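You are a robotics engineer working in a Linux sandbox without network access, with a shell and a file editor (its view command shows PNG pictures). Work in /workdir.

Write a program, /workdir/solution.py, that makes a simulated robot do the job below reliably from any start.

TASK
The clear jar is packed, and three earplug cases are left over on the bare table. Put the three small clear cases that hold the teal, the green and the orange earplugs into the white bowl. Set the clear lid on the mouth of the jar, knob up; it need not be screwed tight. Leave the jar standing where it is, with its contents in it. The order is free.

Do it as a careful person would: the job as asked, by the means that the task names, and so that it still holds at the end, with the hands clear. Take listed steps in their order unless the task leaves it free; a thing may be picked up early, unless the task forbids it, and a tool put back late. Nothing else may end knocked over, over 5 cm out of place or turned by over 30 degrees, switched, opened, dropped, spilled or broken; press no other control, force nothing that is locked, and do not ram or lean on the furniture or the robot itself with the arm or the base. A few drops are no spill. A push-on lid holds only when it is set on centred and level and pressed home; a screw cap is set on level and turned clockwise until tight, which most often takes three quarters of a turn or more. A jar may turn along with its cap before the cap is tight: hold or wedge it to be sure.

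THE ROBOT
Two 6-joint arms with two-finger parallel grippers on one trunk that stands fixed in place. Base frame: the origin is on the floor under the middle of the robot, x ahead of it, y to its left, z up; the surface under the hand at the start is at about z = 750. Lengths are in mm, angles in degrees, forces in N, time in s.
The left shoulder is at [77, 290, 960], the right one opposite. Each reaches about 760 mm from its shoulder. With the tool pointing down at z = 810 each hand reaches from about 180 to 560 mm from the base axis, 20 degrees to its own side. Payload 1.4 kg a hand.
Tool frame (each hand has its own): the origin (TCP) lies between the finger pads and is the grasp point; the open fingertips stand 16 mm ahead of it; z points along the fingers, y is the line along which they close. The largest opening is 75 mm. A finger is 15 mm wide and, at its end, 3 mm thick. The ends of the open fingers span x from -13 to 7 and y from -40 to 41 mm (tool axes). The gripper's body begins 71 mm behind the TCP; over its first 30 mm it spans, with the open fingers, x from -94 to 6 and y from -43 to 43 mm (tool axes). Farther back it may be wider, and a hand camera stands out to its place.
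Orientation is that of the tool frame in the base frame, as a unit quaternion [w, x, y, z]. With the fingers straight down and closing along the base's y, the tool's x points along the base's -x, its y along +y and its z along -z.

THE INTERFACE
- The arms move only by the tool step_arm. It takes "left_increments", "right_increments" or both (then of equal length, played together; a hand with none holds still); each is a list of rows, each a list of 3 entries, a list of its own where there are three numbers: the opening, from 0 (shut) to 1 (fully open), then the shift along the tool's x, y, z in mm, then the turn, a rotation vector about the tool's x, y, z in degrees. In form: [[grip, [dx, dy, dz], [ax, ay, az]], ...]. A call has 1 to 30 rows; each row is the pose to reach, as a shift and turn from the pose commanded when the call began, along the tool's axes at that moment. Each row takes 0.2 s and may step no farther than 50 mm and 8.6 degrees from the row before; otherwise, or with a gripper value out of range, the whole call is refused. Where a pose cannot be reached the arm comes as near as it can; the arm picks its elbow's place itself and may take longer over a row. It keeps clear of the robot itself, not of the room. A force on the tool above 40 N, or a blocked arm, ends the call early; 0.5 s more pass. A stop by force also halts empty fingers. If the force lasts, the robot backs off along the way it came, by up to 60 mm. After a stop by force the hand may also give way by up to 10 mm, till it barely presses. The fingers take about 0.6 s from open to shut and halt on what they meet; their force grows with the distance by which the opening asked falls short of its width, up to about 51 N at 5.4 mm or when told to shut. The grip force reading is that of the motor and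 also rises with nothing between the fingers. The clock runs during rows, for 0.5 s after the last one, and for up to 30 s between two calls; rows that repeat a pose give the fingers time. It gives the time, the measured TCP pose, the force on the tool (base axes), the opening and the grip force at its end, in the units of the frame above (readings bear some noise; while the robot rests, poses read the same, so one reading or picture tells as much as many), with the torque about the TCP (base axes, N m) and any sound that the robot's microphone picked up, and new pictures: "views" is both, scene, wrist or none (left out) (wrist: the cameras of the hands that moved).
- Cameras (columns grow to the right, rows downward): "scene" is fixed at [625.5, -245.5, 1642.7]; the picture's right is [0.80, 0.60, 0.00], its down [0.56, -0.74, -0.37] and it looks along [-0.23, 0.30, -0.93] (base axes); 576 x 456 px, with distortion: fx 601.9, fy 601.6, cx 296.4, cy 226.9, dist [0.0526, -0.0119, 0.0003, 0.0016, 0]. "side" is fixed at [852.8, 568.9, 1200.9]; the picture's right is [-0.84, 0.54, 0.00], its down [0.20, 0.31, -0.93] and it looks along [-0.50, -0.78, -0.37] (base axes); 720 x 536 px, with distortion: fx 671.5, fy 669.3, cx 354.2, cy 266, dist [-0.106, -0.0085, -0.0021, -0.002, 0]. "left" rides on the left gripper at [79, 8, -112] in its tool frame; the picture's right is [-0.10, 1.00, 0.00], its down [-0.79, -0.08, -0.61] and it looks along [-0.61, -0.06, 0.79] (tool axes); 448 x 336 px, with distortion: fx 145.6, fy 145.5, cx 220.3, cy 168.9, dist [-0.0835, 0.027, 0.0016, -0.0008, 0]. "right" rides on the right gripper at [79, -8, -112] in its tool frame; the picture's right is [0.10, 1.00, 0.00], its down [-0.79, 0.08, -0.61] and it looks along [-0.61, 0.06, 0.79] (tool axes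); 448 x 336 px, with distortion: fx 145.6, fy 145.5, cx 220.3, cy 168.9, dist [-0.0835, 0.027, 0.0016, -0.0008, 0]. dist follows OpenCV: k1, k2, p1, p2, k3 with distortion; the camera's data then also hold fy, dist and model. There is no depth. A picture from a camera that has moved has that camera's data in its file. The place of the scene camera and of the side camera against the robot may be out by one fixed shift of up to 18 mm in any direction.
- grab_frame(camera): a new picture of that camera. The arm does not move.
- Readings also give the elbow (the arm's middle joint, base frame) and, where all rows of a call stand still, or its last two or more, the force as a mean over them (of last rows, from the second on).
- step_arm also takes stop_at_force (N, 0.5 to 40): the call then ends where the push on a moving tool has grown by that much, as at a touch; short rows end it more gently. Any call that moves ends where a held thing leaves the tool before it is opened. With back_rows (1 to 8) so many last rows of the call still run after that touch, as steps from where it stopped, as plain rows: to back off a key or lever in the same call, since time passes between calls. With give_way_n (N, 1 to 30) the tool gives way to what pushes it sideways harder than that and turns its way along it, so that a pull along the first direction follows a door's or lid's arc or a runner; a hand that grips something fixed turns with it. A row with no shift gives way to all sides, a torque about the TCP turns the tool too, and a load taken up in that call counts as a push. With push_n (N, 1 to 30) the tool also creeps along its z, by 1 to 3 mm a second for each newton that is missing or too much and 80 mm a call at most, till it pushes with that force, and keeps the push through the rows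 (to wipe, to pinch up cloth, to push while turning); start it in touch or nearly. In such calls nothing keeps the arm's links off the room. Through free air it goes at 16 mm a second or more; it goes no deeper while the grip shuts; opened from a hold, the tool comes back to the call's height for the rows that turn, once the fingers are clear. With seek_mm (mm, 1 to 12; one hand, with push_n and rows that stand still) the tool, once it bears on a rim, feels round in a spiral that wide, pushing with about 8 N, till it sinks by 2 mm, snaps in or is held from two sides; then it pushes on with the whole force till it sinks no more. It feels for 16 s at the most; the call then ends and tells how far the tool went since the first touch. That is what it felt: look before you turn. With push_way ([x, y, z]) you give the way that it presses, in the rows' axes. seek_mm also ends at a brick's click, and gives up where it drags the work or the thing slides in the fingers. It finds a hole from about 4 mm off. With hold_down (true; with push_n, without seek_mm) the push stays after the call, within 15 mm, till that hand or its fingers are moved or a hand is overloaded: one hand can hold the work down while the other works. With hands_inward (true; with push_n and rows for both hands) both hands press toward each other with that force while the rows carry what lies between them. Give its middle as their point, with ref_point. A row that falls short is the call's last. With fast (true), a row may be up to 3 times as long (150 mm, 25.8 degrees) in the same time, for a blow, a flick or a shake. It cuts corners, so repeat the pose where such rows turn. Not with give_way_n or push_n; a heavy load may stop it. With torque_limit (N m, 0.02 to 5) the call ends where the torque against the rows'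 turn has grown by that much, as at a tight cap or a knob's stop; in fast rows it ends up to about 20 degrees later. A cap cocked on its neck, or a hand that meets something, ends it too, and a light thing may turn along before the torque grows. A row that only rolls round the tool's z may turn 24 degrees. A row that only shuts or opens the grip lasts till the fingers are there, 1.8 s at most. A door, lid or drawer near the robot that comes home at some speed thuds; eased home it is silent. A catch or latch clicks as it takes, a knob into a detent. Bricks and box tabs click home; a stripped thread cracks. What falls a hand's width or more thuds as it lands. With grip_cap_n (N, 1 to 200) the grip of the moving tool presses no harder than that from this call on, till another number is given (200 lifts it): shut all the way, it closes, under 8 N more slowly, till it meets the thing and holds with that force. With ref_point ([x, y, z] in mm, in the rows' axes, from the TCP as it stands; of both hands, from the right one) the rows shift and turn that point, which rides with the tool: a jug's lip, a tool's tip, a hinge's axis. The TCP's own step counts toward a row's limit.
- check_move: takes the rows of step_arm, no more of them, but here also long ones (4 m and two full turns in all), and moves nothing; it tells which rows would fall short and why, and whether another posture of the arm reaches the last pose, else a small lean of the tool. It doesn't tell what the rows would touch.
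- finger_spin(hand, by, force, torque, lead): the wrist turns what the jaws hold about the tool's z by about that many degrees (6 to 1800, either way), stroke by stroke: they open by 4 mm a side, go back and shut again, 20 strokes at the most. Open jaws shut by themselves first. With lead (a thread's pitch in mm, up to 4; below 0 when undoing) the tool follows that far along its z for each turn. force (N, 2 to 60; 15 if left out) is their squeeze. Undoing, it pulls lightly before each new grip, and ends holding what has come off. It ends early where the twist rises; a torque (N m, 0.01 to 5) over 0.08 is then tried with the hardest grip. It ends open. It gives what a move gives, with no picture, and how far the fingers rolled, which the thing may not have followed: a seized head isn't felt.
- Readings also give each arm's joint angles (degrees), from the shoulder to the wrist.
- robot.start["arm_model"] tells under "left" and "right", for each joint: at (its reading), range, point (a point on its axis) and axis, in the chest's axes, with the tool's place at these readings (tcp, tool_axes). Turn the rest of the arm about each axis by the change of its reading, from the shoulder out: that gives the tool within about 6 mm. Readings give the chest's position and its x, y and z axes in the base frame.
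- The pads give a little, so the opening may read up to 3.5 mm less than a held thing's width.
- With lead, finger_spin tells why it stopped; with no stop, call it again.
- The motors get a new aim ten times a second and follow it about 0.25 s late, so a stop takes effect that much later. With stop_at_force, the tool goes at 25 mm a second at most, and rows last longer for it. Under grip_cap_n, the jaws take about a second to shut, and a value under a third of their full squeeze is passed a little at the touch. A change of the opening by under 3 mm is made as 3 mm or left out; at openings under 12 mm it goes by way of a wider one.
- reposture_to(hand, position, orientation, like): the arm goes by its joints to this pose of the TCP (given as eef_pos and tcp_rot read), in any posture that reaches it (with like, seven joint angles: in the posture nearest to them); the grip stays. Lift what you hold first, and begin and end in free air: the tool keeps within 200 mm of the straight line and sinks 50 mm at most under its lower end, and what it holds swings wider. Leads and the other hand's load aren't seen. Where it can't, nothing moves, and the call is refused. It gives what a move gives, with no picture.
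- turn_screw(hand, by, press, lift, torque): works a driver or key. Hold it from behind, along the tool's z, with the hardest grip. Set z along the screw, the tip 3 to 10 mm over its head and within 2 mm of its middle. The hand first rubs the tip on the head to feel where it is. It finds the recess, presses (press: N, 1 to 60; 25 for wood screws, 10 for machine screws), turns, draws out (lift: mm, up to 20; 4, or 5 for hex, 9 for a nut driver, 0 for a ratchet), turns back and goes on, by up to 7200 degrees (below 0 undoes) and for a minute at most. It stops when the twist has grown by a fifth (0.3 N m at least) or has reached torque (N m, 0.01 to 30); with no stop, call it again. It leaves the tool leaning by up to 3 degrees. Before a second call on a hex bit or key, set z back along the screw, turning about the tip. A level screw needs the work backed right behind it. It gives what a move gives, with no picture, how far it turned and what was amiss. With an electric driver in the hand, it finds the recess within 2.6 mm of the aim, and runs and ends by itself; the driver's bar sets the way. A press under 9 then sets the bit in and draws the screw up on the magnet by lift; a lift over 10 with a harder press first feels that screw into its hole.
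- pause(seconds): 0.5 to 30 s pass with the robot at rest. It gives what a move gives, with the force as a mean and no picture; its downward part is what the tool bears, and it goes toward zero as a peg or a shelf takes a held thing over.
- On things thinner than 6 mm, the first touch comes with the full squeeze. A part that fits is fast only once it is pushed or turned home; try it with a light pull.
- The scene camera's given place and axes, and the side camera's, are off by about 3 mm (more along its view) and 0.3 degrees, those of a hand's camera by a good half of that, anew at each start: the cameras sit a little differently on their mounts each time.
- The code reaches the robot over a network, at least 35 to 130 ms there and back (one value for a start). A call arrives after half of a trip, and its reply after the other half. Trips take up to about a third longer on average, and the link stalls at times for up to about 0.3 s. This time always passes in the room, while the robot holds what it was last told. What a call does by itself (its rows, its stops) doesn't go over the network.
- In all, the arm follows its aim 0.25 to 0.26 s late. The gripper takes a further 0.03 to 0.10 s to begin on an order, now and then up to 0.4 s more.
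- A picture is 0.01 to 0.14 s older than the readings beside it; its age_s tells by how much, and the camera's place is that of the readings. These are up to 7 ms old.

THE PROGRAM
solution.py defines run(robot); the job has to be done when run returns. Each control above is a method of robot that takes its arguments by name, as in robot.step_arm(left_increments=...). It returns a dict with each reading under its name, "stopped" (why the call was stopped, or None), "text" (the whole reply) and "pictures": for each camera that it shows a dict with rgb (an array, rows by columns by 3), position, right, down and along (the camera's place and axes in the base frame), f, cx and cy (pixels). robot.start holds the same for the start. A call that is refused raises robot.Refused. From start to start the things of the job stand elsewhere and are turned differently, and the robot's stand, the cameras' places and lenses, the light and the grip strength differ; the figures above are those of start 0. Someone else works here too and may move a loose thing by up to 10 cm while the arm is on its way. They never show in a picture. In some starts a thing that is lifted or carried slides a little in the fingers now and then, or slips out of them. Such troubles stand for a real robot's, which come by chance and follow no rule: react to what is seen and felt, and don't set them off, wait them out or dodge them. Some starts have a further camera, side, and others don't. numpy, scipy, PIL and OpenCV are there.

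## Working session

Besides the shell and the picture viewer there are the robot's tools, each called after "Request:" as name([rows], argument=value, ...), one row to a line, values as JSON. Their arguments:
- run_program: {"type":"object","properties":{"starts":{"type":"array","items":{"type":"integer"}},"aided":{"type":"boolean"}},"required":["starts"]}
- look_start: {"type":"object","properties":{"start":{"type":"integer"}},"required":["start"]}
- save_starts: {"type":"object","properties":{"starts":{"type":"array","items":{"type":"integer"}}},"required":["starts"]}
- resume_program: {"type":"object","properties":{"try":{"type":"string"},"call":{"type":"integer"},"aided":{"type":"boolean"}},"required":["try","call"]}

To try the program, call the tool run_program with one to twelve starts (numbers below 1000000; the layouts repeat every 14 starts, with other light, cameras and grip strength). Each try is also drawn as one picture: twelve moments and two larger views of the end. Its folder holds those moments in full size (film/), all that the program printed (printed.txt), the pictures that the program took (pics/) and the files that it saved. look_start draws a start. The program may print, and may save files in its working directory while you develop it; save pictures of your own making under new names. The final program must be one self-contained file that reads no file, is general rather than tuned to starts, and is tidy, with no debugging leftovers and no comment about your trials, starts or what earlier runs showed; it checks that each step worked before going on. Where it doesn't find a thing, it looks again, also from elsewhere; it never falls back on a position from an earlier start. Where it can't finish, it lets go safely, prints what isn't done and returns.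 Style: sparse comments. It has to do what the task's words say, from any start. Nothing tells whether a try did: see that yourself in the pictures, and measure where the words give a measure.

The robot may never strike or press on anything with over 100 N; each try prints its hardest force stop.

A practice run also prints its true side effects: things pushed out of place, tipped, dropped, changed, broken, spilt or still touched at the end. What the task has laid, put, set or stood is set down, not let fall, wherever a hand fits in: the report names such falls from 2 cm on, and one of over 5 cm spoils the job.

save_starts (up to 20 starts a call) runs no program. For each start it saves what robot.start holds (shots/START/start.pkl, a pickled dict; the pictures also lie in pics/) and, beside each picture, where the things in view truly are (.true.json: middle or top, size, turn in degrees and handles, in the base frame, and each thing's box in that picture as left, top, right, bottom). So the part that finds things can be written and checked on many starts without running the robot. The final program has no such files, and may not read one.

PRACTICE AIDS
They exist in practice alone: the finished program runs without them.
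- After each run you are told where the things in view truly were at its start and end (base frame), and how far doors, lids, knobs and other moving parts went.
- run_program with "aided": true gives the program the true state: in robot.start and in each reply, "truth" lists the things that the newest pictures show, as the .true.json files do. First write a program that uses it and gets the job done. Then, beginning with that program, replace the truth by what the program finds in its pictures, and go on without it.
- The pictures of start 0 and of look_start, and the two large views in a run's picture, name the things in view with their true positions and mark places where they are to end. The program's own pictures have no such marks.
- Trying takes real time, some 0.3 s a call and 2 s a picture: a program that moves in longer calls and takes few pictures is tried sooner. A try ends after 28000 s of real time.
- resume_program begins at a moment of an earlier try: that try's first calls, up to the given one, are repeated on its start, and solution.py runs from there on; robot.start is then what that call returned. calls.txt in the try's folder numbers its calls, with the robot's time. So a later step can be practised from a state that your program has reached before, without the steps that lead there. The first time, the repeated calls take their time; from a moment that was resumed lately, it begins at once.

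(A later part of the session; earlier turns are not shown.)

Request:
run_program(starts=[1,2,3,4,5,6], aided=true)

```text
start 1: the program ran to its end; ended at 285 s after 150 calls; force stops 0; side effects: none; picture: runs/007_start1/film.png
truly, at the start (base frame, mm): earplug case middle [420.0, -72.0, 755.0], turned 170.0 degrees; bowl middle [535.0, -209.0, 773.0], turned -59.0 degrees; earplug case middle [345.0, -104.0, 755.0], turned 170.0 degrees; earplug case middle [307.0, -48.0, 755.0], turned 98.0 degrees; jar lid middle [410.0, 70.0, 772.0], turned 180.0 degrees; knobbed jar middle [578.0, 25.0, 800.0], turned -77.0 degrees; case lid middle [307.0, -48.0, 765.0], turned to -0.0 degrees (shut 0.0, open 170.0); earplug middle [305.0, -41.0, 757.0], turned -169.0 degrees; earplug middle [309.0, -55.0, 757.0], turned 11.0 degrees; case lid middle [345.0, -104.0, 765.0], turned to -0.0 degrees (shut 0.0, open 170.0); earplug middle [338.0, -104.0, 757.0], turned -97.0 degrees; earplug middle [352.0, -105.0, 757.0], turned 83.0 degrees; case lid middle [420.0, -72.0, 765.0], turned to -0.0 degrees (shut 0.0, open 170.0); earplug middle [413.0, -71.0, 757.0], turned -97.0 degrees; earplug middle [427.0, -72.0, 757.0], turned 83.0 degrees; case lid middle [578.0, 25.0, 785.0], turned to -0.0 degrees (shut 0.0, open 170.0)
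truly, at the end (base frame, mm): earplug case middle [546.0, -207.0, 762.0], turned 101.0 degrees; bowl middle [535.0, -209.0, 773.0], turned -58.0 degrees; earplug case middle [509.0, -215.0, 768.0], turned 101.0 degrees; earplug case middle [543.0, -198.0, 780.0], turned 101.0 degrees; jar lid middle [584.0, 23.0, 863.0], turned -173.0 degrees; knobbed jar middle [584.0, 23.0, 800.0], turned -72.0 degrees; case lid middle [513.0, -214.0, 778.0], turned to -0.0 degrees (shut 0.0, open 170.0); earplug middle [512.0, -221.0, 770.0], turned 12.0 degrees; earplug middle [508.0, -209.0, 770.0], turned -168.0 degrees; case lid middle [543.0, -198.0, 790.0], turned to -0.0 degrees (shut 0.0, open 170.0); earplug middle [546.0, -204.0, 782.0], turned 25.0 degrees; earplug middle [540.0, -193.0, 782.0], turned -151.0 degrees; case lid middle [547.0, -207.0, 772.0], turned to -0.0 degrees (shut 0.0, open 170.0); earplug middle [548.0, -212.0, 764.0], turned 14.0 degrees; earplug middle [544.0, -199.0, 764.0], turned -167.0 degrees; case lid middle [603.0, 442.0, 769.0], turned to -0.0 degrees (shut 0.0, open 170.0)
truly, parts that move: case lid turns from 0 (shut) to 170 (open) degrees: -0 at the start, -0 to -0 on the way, -0 at the end; case lid turns from 0 (shut) to 170 (open) degrees: -0 at the start, -0 to -0 on the way, -0 at the end; case lid turns from 0 (shut) to 170 (open) degrees: -0 at the start, -0 to -0 on the way, -0 at the end; case lid turns from 0 (shut) to 170 (open) degrees: -0 at the start, -0 to -0 on the way, -0 at the end; case lid turns from 0 (shut) to 170 (open) degrees: -0 at the start, -0 to -0 on the way, -0 at the end; case lid turns from 0 (shut) to 170 (open) degrees: 0 at the start, 0 to 0 on the way, 0 at the end; case lid turns from 0 (shut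) to 170 (open) degrees: 0 at the start, 0 to 0 on the way, 0 at the end; case lid turns from 0 (shut) to 170 (open) degrees: 0 at the start, 0 to 0 on the way, 0 at the end
left: [] lid done: True

start 2: the program ran to its end; ended at 338 s after 162 calls; force stops 0; side effects: none; picture: runs/007_start2/film.png
truly, at the start (base frame, mm): earplug case middle [433.0, 63.0, 755.0], turned -107.0 degrees; bowl middle [699.0, -96.0, 773.0], turned 78.0 degrees; earplug case middle [456.0, -27.0, 755.0], turned 80.0 degrees; earplug case middle [324.0, 80.0, 755.0], turned -1.0 degrees; jar lid middle [460.0, 170.0, 772.0], turned 180.0 degrees; knobbed jar middle [618.0, 105.0, 800.0], turned 28.0 degrees; case lid middle [324.0, 80.0, 765.0], turned to -0.0 degrees (shut 0.0, open 170.0); earplug middle [317.0, 79.0, 757.0], turned -88.0 degrees; earplug middle [331.0, 81.0, 757.0], turned 92.0 degrees; case lid middle [433.0, 63.0, 765.0], turned to -0.0 degrees (shut 0.0, open 170.0); earplug middle [434.0, 70.0, 757.0], turned 166.0 degrees; earplug middle [432.0, 57.0, 757.0], turned -14.0 degrees; case lid middle [456.0, -27.0, 765.0], turned to -0.0 degrees (shut 0.0, open 170.0); earplug middle [456.0, -20.0, 757.0], turned 173.0 degrees; earplug middle [456.0, -34.0, 757.0], turned -7.0 degrees; earplug middle [612.0, 101.0, 777.0]
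truly, at the end (base frame, mm): earplug case middle [689.0, -102.0, 762.0], turned -67.0 degrees; bowl middle [698.0, -96.0, 773.0], turned 79.0 degrees; earplug case middle [726.0, -88.0, 770.0], turned 107.0 degrees; earplug case middle [709.0, -71.0, 782.0], turned -64.0 degrees; jar lid middle [623.0, 105.0, 863.0], turned 178.0 degrees; knobbed jar middle [623.0, 105.0, 800.0], turned 33.0 degrees
truly, parts that move: case lid turns from 0 (shut) to 170 (open) degrees: -0 at the start, -0 to -0 on the way, -0 at the end; case lid turns from 0 (shut) to 170 (open) degrees: -0 at the start, -0 to -0 on the way, -0 at the end; case lid turns from 0 (shut) to 170 (open) degrees: -0 at the start, -0 to -0 on the way, -0 at the end; case lid turns from 0 (shut) to 170 (open) degrees: -0 at the start, -0 to -0 on the way, -0 at the end; case lid turns from 0 (shut) to 170 (open) degrees: -0 at the start, -0 to -0 on the way, -0 at the end; case lid turns from 0 (shut) to 170 (open) degrees: -0 at the start, -0 to -0 on the way, -0 at the end; case lid turns from 0 (shut) to 170 (open) degrees: -0 at the start, -0 to -0 on the way, -0 at the end; case lid turns from 0 (shut) to 170 (open) degrees: -0 at the start, -0 to -0 on the way, -0 at the end
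left: [] lid done: True

start 3: the program ran to its end; ended at 312 s after 154 calls; force stops 0; side effects: none; picture: runs/007_start3/film.png
truly, at the start (base frame, mm): earplug case middle [446.0, 13.0, 755.0], turned -128.0 degrees; bowl middle [554.0, -122.0, 773.0], turned -27.0 degrees; earplug case middle [389.0, -81.0, 755.0], turned 13.0 degrees; earplug case middle [313.0, -22.0, 755.0], turned 153.0 degrees; jar lid middle [410.0, 120.0, 772.0], turned 180.0 degrees; knobbed jar middle [542.0, 69.0, 800.0], turned 6.0 degrees; case lid middle [389.0, -81.0, 765.0], turned to -0.0 degrees (shut 0.0, open 170.0); case lid middle [313.0, -22.0, 765.0], turned to -0.0 degrees (shut 0.0, open 170.0); earplug middle [382.0, -84.0, 757.0], turned -74.0 degrees; earplug middle [319.0, -24.0, 757.0], turned 66.0 degrees; earplug middle [395.0, -79.0, 757.0], turned 106.0 degrees; earplug middle [307.0, -20.0, 757.0], turned -114.0 degrees; case lid middle [446.0, 13.0, 765.0], turned to -0.0 degrees (shut 0.0, open 170.0); earplug middle [442.0, 7.0, 757.0], turned -34.0 degrees; earplug middle [449.0, 19.0, 757.0], turned 145.0 degrees; earplug middle [535.0, 67.0, 777.0]
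truly, at the end (base frame, mm): earplug case middle [530.0, -132.0, 773.0], turned -73.0 degrees; bowl middle [554.0, -122.0, 773.0], turned -27.0 degrees; earplug case middle [565.0, -119.0, 762.0], turned -74.0 degrees; earplug case middle [563.0, -114.0, 780.0], turned 108.0 degrees; jar lid middle [544.0, 70.0, 863.0], turned -178.0 degrees; knobbed jar middle [544.0, 70.0, 800.0], turned 14.0 degrees; case lid middle [530.0, -131.0, 784.0], turned to -0.0 degrees (shut 0.0, open 170.0); earplug middle [532.0, -138.0, 776.0], turned 20.0 degrees; earplug middle [527.0, -126.0, 775.0], turned -159.0 degrees; case lid middle [564.0, -114.0, 790.0], turned to -0.0 degrees (shut 0.0, open 170.0); earplug middle [565.0, -119.0, 782.0], turned 23.0 degrees; earplug middle [558.0, -107.0, 782.0], turned -157.0 degrees; case lid middle [565.0, -119.0, 772.0], turned to -0.0 degrees (shut 0.0, open 170.0); earplug middle [567.0, -125.0, 764.0], turned 20.0 degrees; earplug middle [561.0, -112.0, 764.0], turned -161.0 degrees; ceiling light switch middle [-21.0, -497.0, 1302.0], turned to 6.0 degrees (shut -6.0, open 6.0)
truly, parts that move: case lid turns from 0 (shut) to 170 (open) degrees: -0 at the start, -0 to -0 on the way, -0 at the end; case lid turns from 0 (shut) to 170 (open) degrees: -0 at the start, -0 to -0 on the way, -0 at the end; case lid turns from 0 (shut) to 170 (open) degrees: -0 at the start, -0 to -0 on the way, -0 at the end; case lid turns from 0 (shut) to 170 (open) degrees: -0 at the start, -0 to -0 on the way, -0 at the end; case lid turns from 0 (shut) to 170 (open) degrees: -0 at the start, -0 to -0 on the way, -0 at the end; case lid turns from 0 (shut) to 170 (open) degrees: -0 at the start, -0 to -0 on the way, -0 at the end; case lid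 turns from 0 (shut) to 170 (open) degrees: -0 at the start, -0 to -0 on the way, -0 at the end; case lid turns from 0 (shut) to 170 (open) degrees: -0 at the start, -0 to -0 on the way, -0 at the end
left: [] lid done: True

start 4: the program ran to its end; ended at 296 s after 148 calls; force stops 0; side effects: none; picture: runs/007_start4/film.png
truly, at the start (base frame, mm): earplug case middle [403.0, -27.0, 755.0], turned -34.0 degrees; bowl middle [615.0, -267.0, 773.0], turned -14.0 degrees; earplug case middle [406.0, -158.0, 755.0], turned 98.0 degrees; earplug case middle [308.0, -67.0, 755.0], turned 17.0 degrees; jar lid middle [410.0, 70.0, 772.0], turned 180.0 degrees; knobbed jar middle [566.0, 63.0, 800.0], turned -35.0 degrees; case lid middle [308.0, -67.0, 765.0], turned to -0.0 degrees (shut 0.0, open 170.0); earplug middle [302.0, -70.0, 757.0], turned -70.0 degrees; earplug middle [314.0, -64.0, 757.0], turned 110.0 degrees; case lid middle [403.0, -27.0, 765.0], turned to -0.0 degrees (shut 0.0, open 170.0); earplug middle [397.0, -24.0, 757.0], turned -121.0 degrees; case lid middle [406.0, -158.0, 765.0], turned to -0.0 degrees (shut 0.0, open 170.0); earplug middle [409.0, -30.0, 757.0], turned 59.0 degrees; earplug middle [408.0, -165.0, 757.0], turned 11.0 degrees; earplug middle [404.0, -152.0, 757.0], turned -169.0 degrees; earplug middle [559.0, 66.0, 777.0]
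truly, at the end (base frame, mm): earplug case middle [593.0, -271.0, 767.0], turned -85.0 degrees; bowl middle [615.0, -267.0, 773.0], turned -14.0 degrees; earplug case middle [633.0, -268.0, 766.0], turned 92.0 degrees; earplug case middle [628.0, -270.0, 783.0], turned -87.0 degrees; jar lid middle [571.0, 61.0, 863.0], turned -172.0 degrees; knobbed jar middle [571.0, 61.0, 800.0], turned -36.0 degrees; case lid middle [596.0, -271.0, 777.0], turned to -0.0 degrees (shut 0.0, open 170.0); earplug middle [594.0, -276.0, 769.0], turned 6.0 degrees; case lid middle [603.0, 442.0, 769.0], turned to -0.0 degrees (shut 0.0, open 170.0); earplug middle [595.0, -261.0, 768.0], turned -179.0 degrees; spare case middle [603.0, 442.0, 759.0], turned -96.0 degrees; case lid middle [626.0, -270.0, 793.0], turned to -0.0 degrees (shut 0.0, open 170.0); earplug middle [629.0, -273.0, 785.0], turned 6.0 degrees; earplug middle [626.0, -262.0, 785.0], turned -174.0 degrees
truly, parts that move: case lid turns from 0 (shut) to 170 (open) degrees: -0 at the start, -0 to -0 on the way, -0 at the end; case lid turns from 0 (shut) to 170 (open) degrees: -0 at the start, -0 to -0 on the way, -0 at the end; case lid turns from 0 (shut) to 170 (open) degrees: -0 at the start, -0 to -0 on the way, -0 at the end; case lid turns from 0 (shut) to 170 (open) degrees: -0 at the start, -0 to -0 on the way, -0 at the end; case lid turns from 0 (shut) to 170 (open) degrees: -0 at the start, -0 to -0 on the way, -0 at the end; case lid turns from 0 (shut) to 170 (open) degrees: -0 at the start, -0 to -0 on the way, -0 at the end; case lid turns from 0 (shut) to 170 (open) degrees: -0 at the start, -0 to -0 on the way, -0 at the end; case lid turns from 0 (shut) to 170 (open) degrees: -0 at the start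, -0 to -0 on the way, -0 at the end
left: [] lid done: True

start 5: the program ran to its end; ended at 292 s after 150 calls; force stops 0; side effects: none; picture: runs/007_start5/film.png
truly, at the start (base frame, mm): earplug case middle [360.0, -28.0, 755.0], turned 21.0 degrees; bowl middle [510.0, -187.0, 773.0], turned -110.0 degrees; earplug case middle [318.0, -110.0, 755.0], turned -134.0 degrees; earplug case middle [250.0, -30.0, 755.0], turned 104.0 degrees; jar lid middle [360.0, 70.0, 772.0], turned 180.0 degrees; knobbed jar middle [529.0, 30.0, 800.0], turned 60.0 degrees; case lid middle [250.0, -30.0, 765.0], turned to -0.0 degrees (shut 0.0, open 170.0); earplug middle [248.0, -24.0, 757.0], turned -163.0 degrees; case lid middle [318.0, -110.0, 765.0], turned to -0.0 degrees (shut 0.0, open 170.0); earplug middle [252.0, -36.0, 757.0], turned 17.0 degrees; earplug middle [314.0, -115.0, 757.0], turned -41.0 degrees; case lid middle [360.0, -28.0, 765.0], turned to -0.0 degrees (shut 0.0, open 170.0); earplug middle [322.0, -105.0, 757.0], turned 139.0 degrees; earplug middle [354.0, -32.0, 757.0], turned -66.0 degrees; earplug middle [366.0, -25.0, 757.0], turned 114.0 degrees; case lid middle [529.0, 30.0, 785.0], turned to -0.0 degrees (shut 0.0, open 170.0)
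truly, at the end (base frame, mm): earplug case middle [496.0, -191.0, 765.0], turned -75.0 degrees; bowl middle [511.0, -187.0, 773.0], turned -110.0 degrees; earplug case middle [534.0, -182.0, 767.0], turned -75.0 degrees; earplug case middle [522.0, -183.0, 784.0], turned 104.0 degrees; jar lid middle [532.0, 29.0, 863.0], turned -172.0 degrees; knobbed jar middle [532.0, 29.0, 800.0], turned 65.0 degrees; case lid middle [497.0, -191.0, 775.0], turned to -0.0 degrees (shut 0.0, open 170.0); earplug middle [499.0, -200.0, 767.0], turned 17.0 degrees; earplug middle [494.0, -187.0, 767.0], turned -163.0 degrees; case lid middle [520.0, -184.0, 794.0], turned to -0.0 degrees (shut 0.0, open 170.0); earplug middle [524.0, -193.0, 786.0], turned 15.0 degrees; earplug middle [520.0, -179.0, 786.0], turned -162.0 degrees; case lid middle [531.0, -183.0, 777.0], turned to -0.0 degrees (shut 0.0, open 170.0); case lid middle [553.0, 442.0, 769.0], turned to -0.0 degrees (shut 0.0, open 170.0); earplug middle [535.0, -190.0, 769.0], turned 19.0 degrees; earplug middle [529.0, -177.0, 768.0], turned -161.0 degrees
truly, parts that move: case lid turns from 0 (shut) to 170 (open) degrees: -0 at the start, -0 to -0 on the way, -0 at the end; case lid turns from 0 (shut) to 170 (open) degrees: -0 at the start, -0 to -0 on the way, -0 at the end; case lid turns from 0 (shut) to 170 (open) degrees: -0 at the start, -0 to -0 on the way, -0 at the end; case lid turns from 0 (shut) to 170 (open) degrees: -0 at the start, -0 to -0 on the way, -0 at the end; case lid turns from 0 (shut) to 170 (open) degrees: -0 at the start, -0 to -0 on the way, -0 at the end; case lid turns from 0 (shut) to 170 (open) degrees: -0 at the start, -0 to -0 on the way, -0 at the end; case lid turns from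 0 (shut) to 170 (open) degrees: -0 at the start, -0 to -0 on the way, -0 at the end; case lid turns from 0 (shut) to 170 (open) degrees: -0 at the start, -0 to -0 on the way, -0 at the end
left: [] lid done: True

start 6: the program ran to its end; ended at 303 s after 149 calls; force stops 0; side effects: none; picture: runs/007_start6/film.png
truly, at the start (base frame, mm): earplug case middle [433.0, 13.0, 755.0], turned -150.0 degrees; bowl middle [532.0, -135.0, 773.0], turned 150.0 degrees; earplug case middle [404.0, -58.0, 755.0], turned 108.0 degrees; earplug case middle [303.0, 4.0, 755.0], turned 160.0 degrees; jar lid middle [410.0, 120.0, 772.0], turned 180.0 degrees; knobbed jar middle [566.0, 39.0, 800.0], turned -97.0 degrees; case lid middle [303.0, 4.0, 765.0], turned to -0.0 degrees (shut 0.0, open 170.0); earplug middle [296.0, 5.0, 757.0], turned -107.0 degrees; earplug middle [310.0, 2.0, 757.0], turned 73.0 degrees; case lid middle [433.0, 13.0, 765.0], turned to -0.0 degrees (shut 0.0, open 170.0); earplug middle [428.0, 9.0, 757.0], turned -57.0 degrees; earplug middle [439.0, 17.0, 757.0], turned 123.0 degrees; case lid middle [404.0, -58.0, 765.0], turned to -0.0 degrees (shut 0.0, open 170.0); earplug middle [401.0, -52.0, 757.0], turned -159.0 degrees; earplug middle [407.0, -64.0, 757.0], turned 22.0 degrees; case lid middle [566.0, 39.0, 785.0], turned to -0.0 degrees (shut 0.0, open 170.0)
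truly, at the end (base frame, mm): earplug case middle [511.0, -144.0, 767.0], turned -69.0 degrees; bowl middle [532.0, -135.0, 773.0], turned 151.0 degrees; earplug case middle [552.0, -129.0, 767.0], turned 110.0 degrees; earplug case middle [545.0, -143.0, 783.0], turned 108.0 degrees; jar lid middle [569.0, 37.0, 863.0], turned -180.0 degrees; knobbed jar middle [569.0, 37.0, 800.0], turned -88.0 degrees; case lid middle [514.0, -143.0, 777.0], turned to -0.0 degrees (shut 0.0, open 170.0); earplug middle [517.0, -148.0, 768.0], turned 23.0 degrees; earplug middle [512.0, -136.0, 768.0], turned -158.0 degrees; case lid middle [543.0, -144.0, 793.0], turned to -0.0 degrees (shut 0.0, open 170.0); earplug middle [548.0, -150.0, 785.0], turned 21.0 degrees; earplug middle [542.0, -139.0, 785.0], turned -159.0 degrees; case lid middle [550.0, -130.0, 776.0], turned to -0.0 degrees (shut 0.0, open 170.0); earplug middle [551.0, -137.0, 768.0], turned 24.0 degrees; earplug middle [548.0, -124.0, 768.0], turned -157.0 degrees; case lid middle [603.0, 492.0, 769.0], turned to -0.0 degrees (shut 0.0, open 170.0)
truly, parts that move: case lid turns from 0 (shut) to 170 (open) degrees: -0 at the start, -0 to -0 on the way, -0 at the end; case lid turns from 0 (shut) to 170 (open) degrees: -0 at the start, -0 to -0 on the way, -0 at the end; case lid turns from 0 (shut) to 170 (open) degrees: -0 at the start, -0 to -0 on the way, -0 at the end; case lid turns from 0 (shut) to 170 (open) degrees: -0 at the start, -0 to -0 on the way, -0 at the end; case lid turns from 0 (shut) to 170 (open) degrees: -0 at the start, -0 to -0 on the way, -0 at the end; case lid turns from 0 (shut) to 170 (open) degrees: -0 at the start, -0 to -0 on the way, -0 at the end; case lid turns from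 0 (shut) to 170 (open) degrees: -0 at the start, -0 to -0 on the way, -0 at the end; case lid turns from 0 (shut) to 170 (open) degrees: -0 at the start, -0 to -0 on the way, -0 at the end
left: [] lid done: True
```

```bash
cd /workdir; cat > sm.sh <<'E'
for d in "$@"; do echo "== $d $(grep -c . $d/out.txt) $(tail -1 $d/out.txt)"; grep -E "TROUBLE|follow|attempt [1-9]|check_move|Traceback|Error|reposture|seated False|stopped" $d/out.txt | cut -c1-220; done
E
sh sm.sh runs/007*; for s in 1 2 6; do echo; grep -E "\] lid |attempt|seated" runs/007_start$s/out.txt | sed -E "s/err \[[^]]*\] //" | cut -c1-140; done; grep -h "hold" runs/007_start[12]/out.txt | cut -c1-80 | paste - - 
```

```text
== runs/007_start1 160 [150] real time 348.91149735450745
== runs/007_start2 167 [162] real time 447.9028980731964
== runs/007_start3 161 [154] real time 383.11430859565735
== runs/007_start4 156 [148] real time 380.1478838920593
== runs/007_start5 159 [150] real time 370.86340713500977
== runs/007_start6 158 [149] real time 390.2253987789154

[130] attempt 0
[132] lid 0.72 0.79 knob [-2.  -1.3  5.2] rel [ -7.1   3.2 118.2] [-6.8  3.8] true [ -8.   4. 118.] tilt 7
[134] lid 0.72 0.79 knob [-2.3 -1.1  5.1] rel [ -4.7   2.4 115.8] [-7.   4.4] true [ -6.   3. 116.] tilt 8
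[136] lid 0.67 0.79 knob [-1.9 -1.   4.7] rel [ -3.9   4.  100.9] [-8.6  4.5] true [ -5.   5. 101.] tilt 10
[138] lid 0.63 0.77 knob [-2.4 -1.2  4.5] rel [-1.4  1.  95.1] [-7.5  4.2] true [-3.  2. 95.] tilt 9
[140] lid 0.73 0.8 knob [-2.  -0.7  4. ] rel [-0.3  0.5 91.6] [-1.9  0.5] true [ 0.  0. 92.] tilt 2
[146] lid 0.8 0.82 knob [22.8 -0.5 29.8] rel [-3.   1.7 90.6] [-2.5  2. ] true [ 0.  0. 91.] tilt 0
[146] seated True

[140] attempt 0
[142] lid 0.73 0.82 knob [0.7 1.4 4. ] rel [ -6.7  -0.6 118.7] [-6.9  3.2] true [ -7.   1. 119.] tilt 9
[146] lid 0.68 0.8 knob [0.7 1.4 3.5] rel [ -4.9   3.  112.7] [-8.  3.] true [ -5.   4. 112.] tilt 10
[148] lid 0.72 0.82 knob [0.3 1.4 4.8] rel [-4.   2.1 99.9] [-8.6  3.7] true [ -6.   4. 100.] tilt 10
[150] lid 0.71 0.81 knob [0.4 1.8 4.2] rel [-2.   1.2 94.8] [-8.1  3.6] true [-4.  1. 95.] tilt 10
[152] lid 0.72 0.8 knob [0.9 1.8 3.3] rel [-1.6  0.2 90.9] [-0.7  0.3] true [ 0.  0. 90.] tilt 0
[158] lid 0.83 0.83 knob [23.2  2.1 28.4] rel [-2.3  0.2 91.4] [ 0.1 -0.6] true [ 0.  0. 91.] tilt 0
[158] seated True

[129] attempt 0
[131] lid 0.79 0.85 knob [0.  0.3 5.5] rel [ -5.4   1.8 116. ] [-7.   3.5] true [ -7.   4. 117.] tilt 6
[133] lid 0.79 0.86 knob [0.6 1.4 5.1] rel [ -5.1   3.3 111.8] [-7.1  5.5] true [ -7.   5. 112.] tilt 7
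[135] lid 0.78 0.85 knob [0.2 0.7 5. ] rel [ -3.6   4.6 100.8] [-7.   3.8] true [ -5.   6. 102.] tilt 7
[137] lid 0.81 0.87 knob [0.1 1.6 4.4] rel [-1.6  0.9 97.2] [-6.7  4.1] true [-3.  2. 97.] tilt 9
[139] lid 0.85 0.86 knob [1.  0.3 3.1] rel [-1.1  0.9 91.6] [-2.1 -0.2] true [-1.  0. 92.] tilt 2
[145] lid 0.88 0.87 knob [23.  -0.4 33.6] rel [-1.5  0.7 90.5] [-3.5  1. ] true [ 0.  0. 91.] tilt 0
[145] seated True
[23] hold 0.88 [ 0.2  1.2  0.5  0.4  1.3 -0.3]	[27] hold 0.52 [ 1.7  1.5 -0.3  0.2 -6.6  0.3]
[29] hold 0.67 [ 5.4  2.4 -1.7 -2.8 19.6 -0.2]	[56] hold 0.88 [ 1.6  0.7 -1.5  0.9  2.9 -0.5]
[60] hold 0.43 [-0.4  1.8 -5.2  1.   7.5  0.2]	[62] hold 0.08 [0. 0. 0. 0. 0. 0.]
[89] hold 0.68 [ 0.7 -2.4  0.4 -7.3 -4.4  1.5]	[93] hold 0.5 [ -3.9  -0.9   3.   -1.3 -10.8   0.7]
[95] hold 0.52 [ 3.3  0.4 -1.4 -2.3 -3.8  0.3]	[126] hold 0.84 [-0.2 -1.2  0.   0.4  0.9 -0. ]
[130] hold 0.68 [ 1.1 -0.3 -0.4 -0.  -1.3  0. ]	[23] hold 0.85 [ 1.5 -0.6 -3.   2.9 -5.7  0.6]
[28] hold 0.19 [ 0.  0.  0. -0. -0.  0.]	[31] hold 0.08 [0. 0. 0. 0. 0. 0.]
[60] hold 0.82 [ 0.1  1.   0.4  1.7 -3.8  0.2]	[64] hold 0.52 [ 4.7  1.4  0.9 -6.2 11.   0. ]
[66] hold 0.64 [-8.5 -2.9 -1.7  1.3 -5.6  0.4]	[95] hold 0.68 [ 1.4 -0.1 -0.8  4.6  2.  -0.1]
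[101] hold 0.54 [-0.6  2.  -0.4  2.8 -1.  -0.1]	[104] hold 0.54 [ 0.8  0.6 -1.9 -1.8  7.2  0.5]
[106] hold 0.35 [-1.1  0.2 -0.5  2.4 -9.9  0.6]	[136] hold 0.81 [ 1.3  1.   0.1  0.5 -0.6 -0. ]
[140] hold 0.71 [-0.5  0.2  0.4  0.5  1.3  0. ]	
```

```bash
cd /workdir; ls; wc -l src/*; cat build.py; cat sm.sh; cat src/a_head.py
```

```text
X.pkl
build.py
cal.py
cal.txt
cal2.py
cam.py
col.py
crops.py
dev.py
e1.py
e2.py
e3.py
kin.py
kin_c.py
mont.py
old
pics
runs
shape.json
shots
show.py
sm.sh
solution.py
src
start0
summ.py
t1.py
t2.py
t3.py
t4.py
tru.py
v
vis.py
x1.py
   64 src/a_head.py
  318 src/b_vision.py
  178 src/c_arm.py
  445 src/d_job.py
   41 src/z_dev.py
 1046 total
import sys,re,glob
def source(final=False):
    t=''.join(open(f).read() for f in sorted(glob.glob('/workdir/src/[a-y]_*.py')))
    if final: t=''.join(l for l in t.splitlines(True) if not l.rstrip().endswith('#D'))
    return t
if __name__=='__main__':
    a=sys.argv[1:]
    t=source('final' in a)
    if 'final' not in a:
        t+='\n\n'+open('/workdir/src/z_dev.py').read()
        for f in a: t+='\n\n'+open(f).read()
    open('/workdir/solution.py','w').write(t); compile(t,'solution.py','exec')
for d in "$@"; do echo "== $d $(grep -c . $d/out.txt) $(tail -1 $d/out.txt)"; grep -E "TROUBLE|follow|attempt [1-9]|check_move|Traceback|Error|reposture|seated False|stopped" $d/out.txt | cut -c1-220; done
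"""Puts the three loose earplug cases into the bowl and sets the lid on the jar."""
import itertools

import cv2
import numpy as np
from scipy.spatial.transform import Rotation

TABLE = 750.0
UP = np.array([0.0, 0.0, 1.0])


class Trouble(Exception):
    """A step did not work out and has to be begun again."""


def rot(degrees):
    return Rotation.from_rotvec(np.radians(degrees)).as_matrix()


def turn(matrix):
    return np.degrees(Rotation.from_matrix(matrix).as_rotvec())


def norm(vector):
    return float(np.linalg.norm(vector))


def apart(a, b):
    return norm(a[:2] - b[:2])


def heading(vector):
    return np.degrees(np.arctan2(vector[1], vector[0]))


def way(azimuth):
    return rot(azimuth * UP)[:, 0]


def pose(place, axes=np.eye(3)):
    return np.vstack([np.c_[axes, place], [0, 0, 0, 1]])


def carry(frame, points):
    return np.asarray(points) @ frame[:3, :3].T + frame[:3, 3]


def nudged(frame, change):
    """The pose shifted and turned about its own origin, in base axes."""
    return pose(frame[:3, 3] + change[:3], rot(change[3:]) @ frame[:3, :3])


def gap(goal, frame):
    return np.r_[goal[:3, 3] - frame[:3, 3], turn(goal[:3, :3] @ frame[:3, :3].T)]


def raised(frame, height):
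    return pose(height * UP) @ frame


def cylinder(radius, *heights):
    return np.array([radius * way(a) + z * UP for a in range(0, 360, 20) for z in heights])
```

```bash
cd /workdir; cat src/b_vision.py
```

```text
# Shapes

def surface(profile, wall, limb=0.0, power=2.0, step=1.1):
    """Rows of point, normal and two tint weights, for a profile of (radius, height) swept round z."""
    rows = []
    for (r0, z0), (r1, z1) in zip(profile, profile[1:]):
        length = np.hypot(r1 - r0, z1 - z0)
        rings = int(np.ceil(length / step))
        for t in (np.arange(rings) + 0.5) / rings:
            r = r0 + t * (r1 - r0)
            count = int(7 * r / step) + 4
            angle = (np.arange(count) + 0.618 * len(rows)) * 2 * np.pi / count
            ring = np.c_[np.cos(angle), np.sin(angle)]
            ring /= (np.abs(ring) ** power).sum(1, keepdims=True) ** (1 / power)
            out = np.sign(ring) * np.abs(ring) ** (power - 1)
            normal = np.c_[out * (z1 - z0), np.full(count, r0 - r1)] / length
            size = np.linalg.norm(normal, axis=1, keepdims=True)
            area = size * (ring ** 2).sum(1, keepdims=True) * 2 * np.pi * r / count * length / rings
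            height = np.full(count, z0 + t * (z1 - z0))
            rows.append(np.c_[r * ring, height, normal / size, area * wall, area * limb])
    return np.vstack(rows).astype(np.float32)


def hoop(r, z, size, wall):
    return surface([(r + size * np.cos(a), z + size * np.sin(a)) for a in np.arange(7) * np.pi / 3], wall, step=1.4)


def jar_shape():
    body = [(39.6, 1.5), (44.4, 12), (47.6, 42), (49, 66), (46.7, 77), (33.1, 83.4)]
    return [np.vstack([
        surface(body, 0.0096, 0.0096, step=1.6),
        surface([(32.9, 1), (39.6, 1.5)], 0.032),
        surface([(35, 83.4), (35, 100)], 0.005, 0.0096),
        hoop(36.9, 84.7, 2, 0.022),
        surface([(35.8, 89), (35.8, 98.1)], 0.027)])]


def lid_shape():
    knob = [(9.3 * np.sin(a), 33.9 - 9.3 * np.cos(a)) for a in np.linspace(0, np.pi, 9)]
    return [np.vstack([
        hoop(38.3, 1.5, 2.85, 0.015),
        surface([(40.1, 2), (38, 14.6)], 0.026, 0.01),
        surface([(38, 14.6), (35.7, 15.2), (4, 18.5)], 0.021, 0.143),
        hoop(35.7, 6.7, 1, 0.009),
        surface([(4.5, 18.5), (4.5, 28)], 0.031),
        surface(knob, 0.004, 0.033)])]


def case_shape(warmth, on_edge):
    """The shell and the two plugs; the hinge runs along x."""
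    shell = surface([(0, 0), (15.3, 0), (18.5, 3), (18.5, 13.9), (14.7, 17.9), (0, 17.9)], 0.06, 0.016, 4.44, 0.8)
    plug = surface([(0, -10.6), (4.3, -10.6), (5.3, -6.6), (5.3, 6.6), (4.3, 10.6), (0, 10.6)], 0.08 * warmth, step=0.8)
    plug = plug[:, [0, 2, 1, 3, 5, 4, 6, 7]]
    layers = [shell, np.vstack([plug + np.float32([x, 0, 8.3, 0, 0, 0, 0, 0]) for x in (-6.7, 6.7)])]
    if on_edge:
        layers = [cloud[:, [0, 2, 1, 3, 5, 4, 6, 7]] + np.float32([0, -9, 18, 0, 0, 0, 0, 0]) for cloud in layers]
    return layers


def bowl_shape():
    return [surface([(0, 45), (60.6, 45)], 0.17, step=1.3)]


class Thing:
    """Something to be seen (layers) and avoided (skyline, its top as radius and height)."""

    def __init__(self, name, layers, skyline):
        self.name, self.layers = name, layers
        self.skyline = np.vstack([np.linspace(a, b, 12) for a, b in zip(skyline, skyline[1:])])
        self.radius, self.height = self.skyline.max(0)
        self.hull = cylinder(self.radius, 0, 16)
        self.pose, self.yaws = None, [0]

    @property
    def place(self):
        return self.pose[:3, 3]

    def top(self, radius):
        return np.interp(radius, *self.skyline.T)

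    def clearance(self, points):
        r, z = np.hypot(*(points[:, :2] - self.place[:2]).T), points[:, 2] - self.place[2]
        distance = np.hypot(r[:, None] - self.skyline[:, 0], z[:, None] - self.skyline[:, 1]).min(1)
        return float(np.where((z < self.top(r)) & (r < self.radius), -distance, distance).min())


def make_jar():
    return Thing("jar", jar_shape(), [(0, 100), (37, 100), (49, 78), (50, 0)])


def make_lid():
    return Thing("lid", lid_shape(), [(0, 44), (9, 42), (10, 19), (39, 15), (40, 0)])


def make_bowl():
    return Thing("bowl", bowl_shape(), [(0, 7), (25, 7), (38, 13), (47, 23), (57, 46), (60, 46), (61, 0)])


class Case(Thing):
    def __init__(self, warmth, on_edge=False):
        depth, height = (9, 35) if on_edge else (16, 18)
        super().__init__("orange case" if warmth > 0 else "teal or green case", case_shape(warmth, on_edge),
                         [(0, height), (21, height), (22, 0)])
        self.warmth, self.on_edge = warmth, on_edge
        self.hull = np.array(list(itertools.product((-16, 0, 16), (-depth, 0, depth), (0, height))), float)
        self.yaws = range(0, 180 if on_edge else 90, 30)


# Pictures

def blur(image, sigma):
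    return cv2.GaussianBlur(image, (0, 0), sigma)


def edge_field(image, sigma):
    """Gradients, scaled by their local strength so that faint glass counts as much as bright things."""
    smooth = blur(image, sigma)
    across, down = cv2.Sobel(smooth, cv2.CV_32F, 1, 0) * (sigma / 8), cv2.Sobel(smooth, cv2.CV_32F, 0, 1) * (sigma / 8)
    strength = np.sqrt(blur(across ** 2 + down ** 2, 1.5 * sigma + 1) + 0.004 ** 2)
    return np.dstack([across / strength, down / strength])


class View:
    """A picture and its camera. Glass shows in the share of blue, earplugs in red against green."""

    def __init__(self, picture):
        self.rgb = picture["rgb"]  #D
        axes = np.array([picture["right"], picture["down"], picture["along"]]).T
        self.pose = pose(picture["position"], Rotation.from_matrix(axes).as_matrix())
        self.focal = np.array([picture["f"], picture.get("fy", picture["f"])])
        self.centre = np.array([picture["cx"], picture["cy"]])
        self.dist = np.array(picture.get("dist", [0.0] * 5), float)
        colour = picture["rgb"].astype(np.float32) + 3
        total = colour.sum(2)
        self.tints = [colour[..., 2] / total, (colour[..., 0] - colour[..., 1]) / total]
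        self.clear = np.ones(total.shape, np.float32)
        self.fields = {}
        self.overlapping = []

    def local(self, points):
        return (np.asarray(points) - self.pose[:3, 3]) @ self.pose[:3, :3]

    def pixels(self, local):
        depth = np.maximum(local[..., 2], 1.0)
        x, y = local[..., 0] / depth, local[..., 1] / depth
        r = x * x + y * y
        k1, k2, p1, p2, k3 = self.dist.tolist()
        s = np.minimum(r, 4.0)
        gain = 1 + s * (k1 + s * (k2 + s * k3)) + 2 * (p1 * y + p2 * x)
        (fx, fy), (cx, cy) = self.focal.tolist(), self.centre.tolist()
        return (x * gain + p2 * r) * fx + cx, (y * gain + p1 * r) * fy + cy

    def project(self, points):
        return np.stack(self.pixels(self.local(points)), -1)

    def ray(self, pixel):
        flat = (np.asarray(pixel, float) - self.centre) / self.focal
        flat = np.append(cv2.undistortPoints(flat.reshape(1, 1, 2), np.eye(3), self.dist), 1.0)
        return self.pose[:3, :3] @ flat / norm(flat)

    def on_level(self, pixel, z):
        ray = self.ray(pixel)
        return self.pose[:3, 3] + ray * (z - self.pose[2, 3]) / ray[2]

    def outline(self, points, grow=0):
        mask = np.zeros(self.clear.shape, np.uint8)
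        points = points[self.local(points)[:, 2] > 5]
        if len(points) > 2:
            cv2.fillConvexPoly(mask, cv2.convexHull(self.project(points).clip(-2000, 2000).round().astype(np.int32)), 1)
        return cv2.dilate(mask, cv2.getStructuringElement(cv2.MORPH_ELLIPSE, (2 * grow + 1,) * 2))

    def hide(self, points, grow=3):
        self.clear *= 1 - self.outline(points, grow)

    def box(self, thing, frame, pad):
        """The pixels round a thing, or None if it is out of view."""
        points = carry(frame, thing.layers[0][::23, :3])
        spots = self.project(points)
        size, middle = np.array(self.clear.shape[::-1]), spots.mean(0)
        if self.local(points)[:, 2].min() < 40 or (middle < 5).any() or (middle > size - 5).any():
            return None
        return (*np.maximum(spots.min(0) - pad, 0).astype(int), *np.minimum(spots.max(0) + pad, size).astype(int))

    def draw(self, cloud, frame, box):
        """The tint that a posed cloud adds to the pixels of the box."""
        left, top, right, bottom = map(int, box)
        w, h = right - left + 2, bottom - top + 2
        axes = (frame[:3, :3].T @ self.pose[:3, :3]).astype(np.float32)
        local = cloud[:, :3] @ axes + self.local(frame[:3, 3]).astype(np.float32)
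        u, v = self.pixels(local)
        u, v = u - (left - 1), v - (top - 1)
        far = np.sqrt(np.einsum("ij,ij->i", local, local))
        facing = np.abs(np.einsum("ij,ij->i", cloud[:, 3:6] @ axes, local)) / far
        weight = facing * (cloud[:, 6] + cloud[:, 7] * (1 - facing) ** 2)
        weight *= far * float(self.focal.prod()) / np.maximum(local[:, 2], 20) ** 3
        keep = (u >= 0) & (v >= 0) & (u < w - 1) & (v < h - 1)
        u, v, weight = u[keep], v[keep], weight[keep]
        i, j = np.floor(u), np.floor(v)
        u, v, at = u - i, v - j, (j * w + i).astype(int)
        shares = (0, (1 - u) * (1 - v)), (1, u * (1 - v)), (w, (1 - u) * v), (w + 1, u * v)
        image = sum(np.bincount(at + shift, weight * share, w * h) for shift, share in shares)
        return blur(image.reshape(h, w)[1:-1, 1:-1].astype(np.float32), 0.7)

    def expected(self, thing, frame, box, sigma, behind=0):
        return np.dstack([edge_field(self.draw(cloud, frame, box) + behind, sigma) for cloud in thing.layers])

    def seen(self, thing, box, sigma, margin=0):
        if sigma not in self.fields:
            self.fields[sigma] = np.dstack([edge_field(tint, sigma) for tint in self.tints])
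        field = self.fields[sigma][..., :2 * len(thing.layers)] * self.clear[..., None]
        field = np.pad(field, ((margin, margin), (margin, margin), (0, 0)))
        return field[box[1]:box[3] + 2 * margin, box[0]:box[2] + 2 * margin]

    def scores(self, thing, frame, margin, sigma):
        """How well the thing matches at each shift of up to margin pixels."""
        box = self.box(thing, frame, 3 + 2 * sigma)
        if box is None:
            return np.zeros((2 * margin + 1,) * 2, np.float32)
        model = self.expected(thing, frame, box, sigma)
        return cv2.matchTemplate(self.seen(thing, box, sigma, margin), model, cv2.TM_CCORR) / (np.sum(model ** 2) + 1)

    def shows_plugs(self, point, warmth):
        """Whether the point is clearly warmer than the table, or cooler than any grey."""
        tint = blur(self.tints[1], 1.5)
        table = tint[(self.outline(carry(pose([480, 0, TABLE]), cylinder(200, 0))) > 0) & (self.clear > 0)]
        excess = cv2.getRectSubPix(tint, (1, 1), self.project(point).tolist())[0, 0] - np.median(table if table.size else tint)
        return excess > 0.03 if warmth > 0 else excess < -0.12

    def evidence(self, thing, frame, sigma):
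        """The match score, and normal equations for a shift and turn of the thing."""
        nothing = 0.0, np.zeros((6, 6)), np.zeros(6)
        box = self.box(thing, frame, 4 + 3 * sigma)
        if box is None:
            return nothing
        clear = self.clear[box[1]:box[3], box[0]:box[2], None]
        rest = 0
        if thing in self.overlapping:
            rest = sum(self.draw(other.layers[0], other.pose, box) for other in self.overlapping if other is not thing)
        model = self.expected(thing, frame, box, sigma, rest)
        if np.sum(model ** 2 * clear) < 0.3 * np.sum(model ** 2):
            return nothing
        model, seen = (model * clear).ravel(), self.seen(thing, box, sigma).ravel()
        score = float(seen @ model / (model @ model + 1))
        if score < 0.2:
            return (score,) + nothing[1:]
        step = 0.3 * norm(self.local(frame[:3, 3])) / self.focal[0]
        slopes = np.zeros((6, model.size), np.float32)
        for k, size in enumerate([step] * 3 + [step * 57 / thing.radius] * (3 if len(thing.yaws) > 1 else 2)):
            plus, minus = (self.expected(thing, nudged(frame, np.eye(6)[k] * s), box, sigma, rest) for s in (size, -size))
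            slopes[k] = ((plus - minus) * clear).ravel() / (2 * size)
        weight = score / (3 * sigma ** 2)
        return score, weight * score * slopes @ slopes.T, weight * slopes @ (seen - score * model)

    def search(self, thing, cells, reach, allowed=lambda place: True):
        """The best match of an upright thing within reach of the cells, as score and pose."""
        best = 0.0, None
        for cell, yaw in itertools.product(cells, thing.yaws):
            middle = cell + thing.height / 2 * UP
            margin = int(min(70, reach * self.focal[0] / norm(self.local(middle)))) + 1
            scores = self.scores(thing, pose(cell, rot(yaw * UP)), margin, 1.3)
            peaks = np.argwhere((scores == cv2.dilate(scores, np.ones((5, 5)))) & (scores > max(best[0], 0.2)))
            for row, column in peaks:
                place = self.on_level(self.project(middle) + (column - margin, row - margin), middle[2])
                place[2] = cell[2]
                if scores[row, column] > best[0] and apart(place, cell) < reach and allowed(place):
                    best = float(scores[row, column]), pose(place, rot(yaw * UP))
        return best


def fit(view, thing, guess, spread, sigmas=(2, 2, 1.3, 1.3, 1.3), frame=None):
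    """Refines a thing's pose; spread is how far it may be from the guess. Returns score and pose."""
    frame, hold = guess if frame is None else frame, np.diag(1 / np.square(spread))
    for sigma in sigmas:
        score, curve, slope = view.evidence(thing, frame, sigma)
        frame = nudged(frame, np.linalg.solve(hold + curve, hold @ gap(guess, frame) + slope))
    return score, frame


def aim_camera(view, things, margin):
    """Turns the view's camera to where the things match best, all together."""
    votes = sum(cv2.dilate(np.maximum(view.scores(thing, thing.pose, margin, 2.5), 0), np.ones((7, 7))) ** 2
                for thing in things)
    row, column = np.unravel_index(blur(votes, 2).argmax(), votes.shape)
    if votes.max() > 0.1:
        pixel = view.centre - (0, 50)
        swing = np.cross(view.ray(pixel + (column - margin, row - margin)), view.ray(pixel))
        view.pose = nudged(view.pose, np.r_[0, 0, 0, np.degrees(swing)])


def register(view, things, target, mount, guess, spread, sigmas):
    """Fits the tool that bears the camera to the things, which may each give a little.

    Returns the tool's pose, the target's pose and the things' scores.
    """
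    tool = view.pose @ np.linalg.inv(mount)
    give = [[20 if thing is target else 1.5] * 2 + [0.3] + [45 / thing.radius] * 2 + [10] for thing in things]
    hold = np.diag(1 / np.square(np.r_[spread, 0.01, np.ravel(give)]))
    state, scores = np.zeros(len(hold)), {}
    # The unknowns are the tool's pose, the map's scale and each thing's own pose.
    own = {thing: np.eye(6, len(hold), 7 + 6 * k) for k, thing in enumerate(things)}
    for thing in things:
        own[thing][:2, 6] = (thing.place - guess[:3, 3])[:2]
    for sigma in sigmas:
        state[:6] = gap(tool, guess)
        matrix, vector = hold.copy(), -hold @ state
        for thing in things:
            frame, link = nudged(thing.pose, own[thing] @ state), own[thing].copy()
            link[:, :6] = -np.eye(6)
            link[:3, 3:6] = np.radians(np.cross(frame[:3, 3] - tool[:3, 3], np.eye(3)).T)
            scores[thing], curve, slope = view.evidence(thing, frame, sigma)
            if scores[thing] > (0.2 if sigma > 2 else 0.45):
                matrix, vector = matrix + link.T @ curve @ link, vector + link.T @ slope
        step = np.linalg.solve(matrix, vector)
        state, tool = state + step, nudged(tool, step[:6])
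        view.pose = tool @ mount
    return tool, target and nudged(target.pose, own[target] @ state * [1, 1, 0, 0, 0, 1]), scores
```

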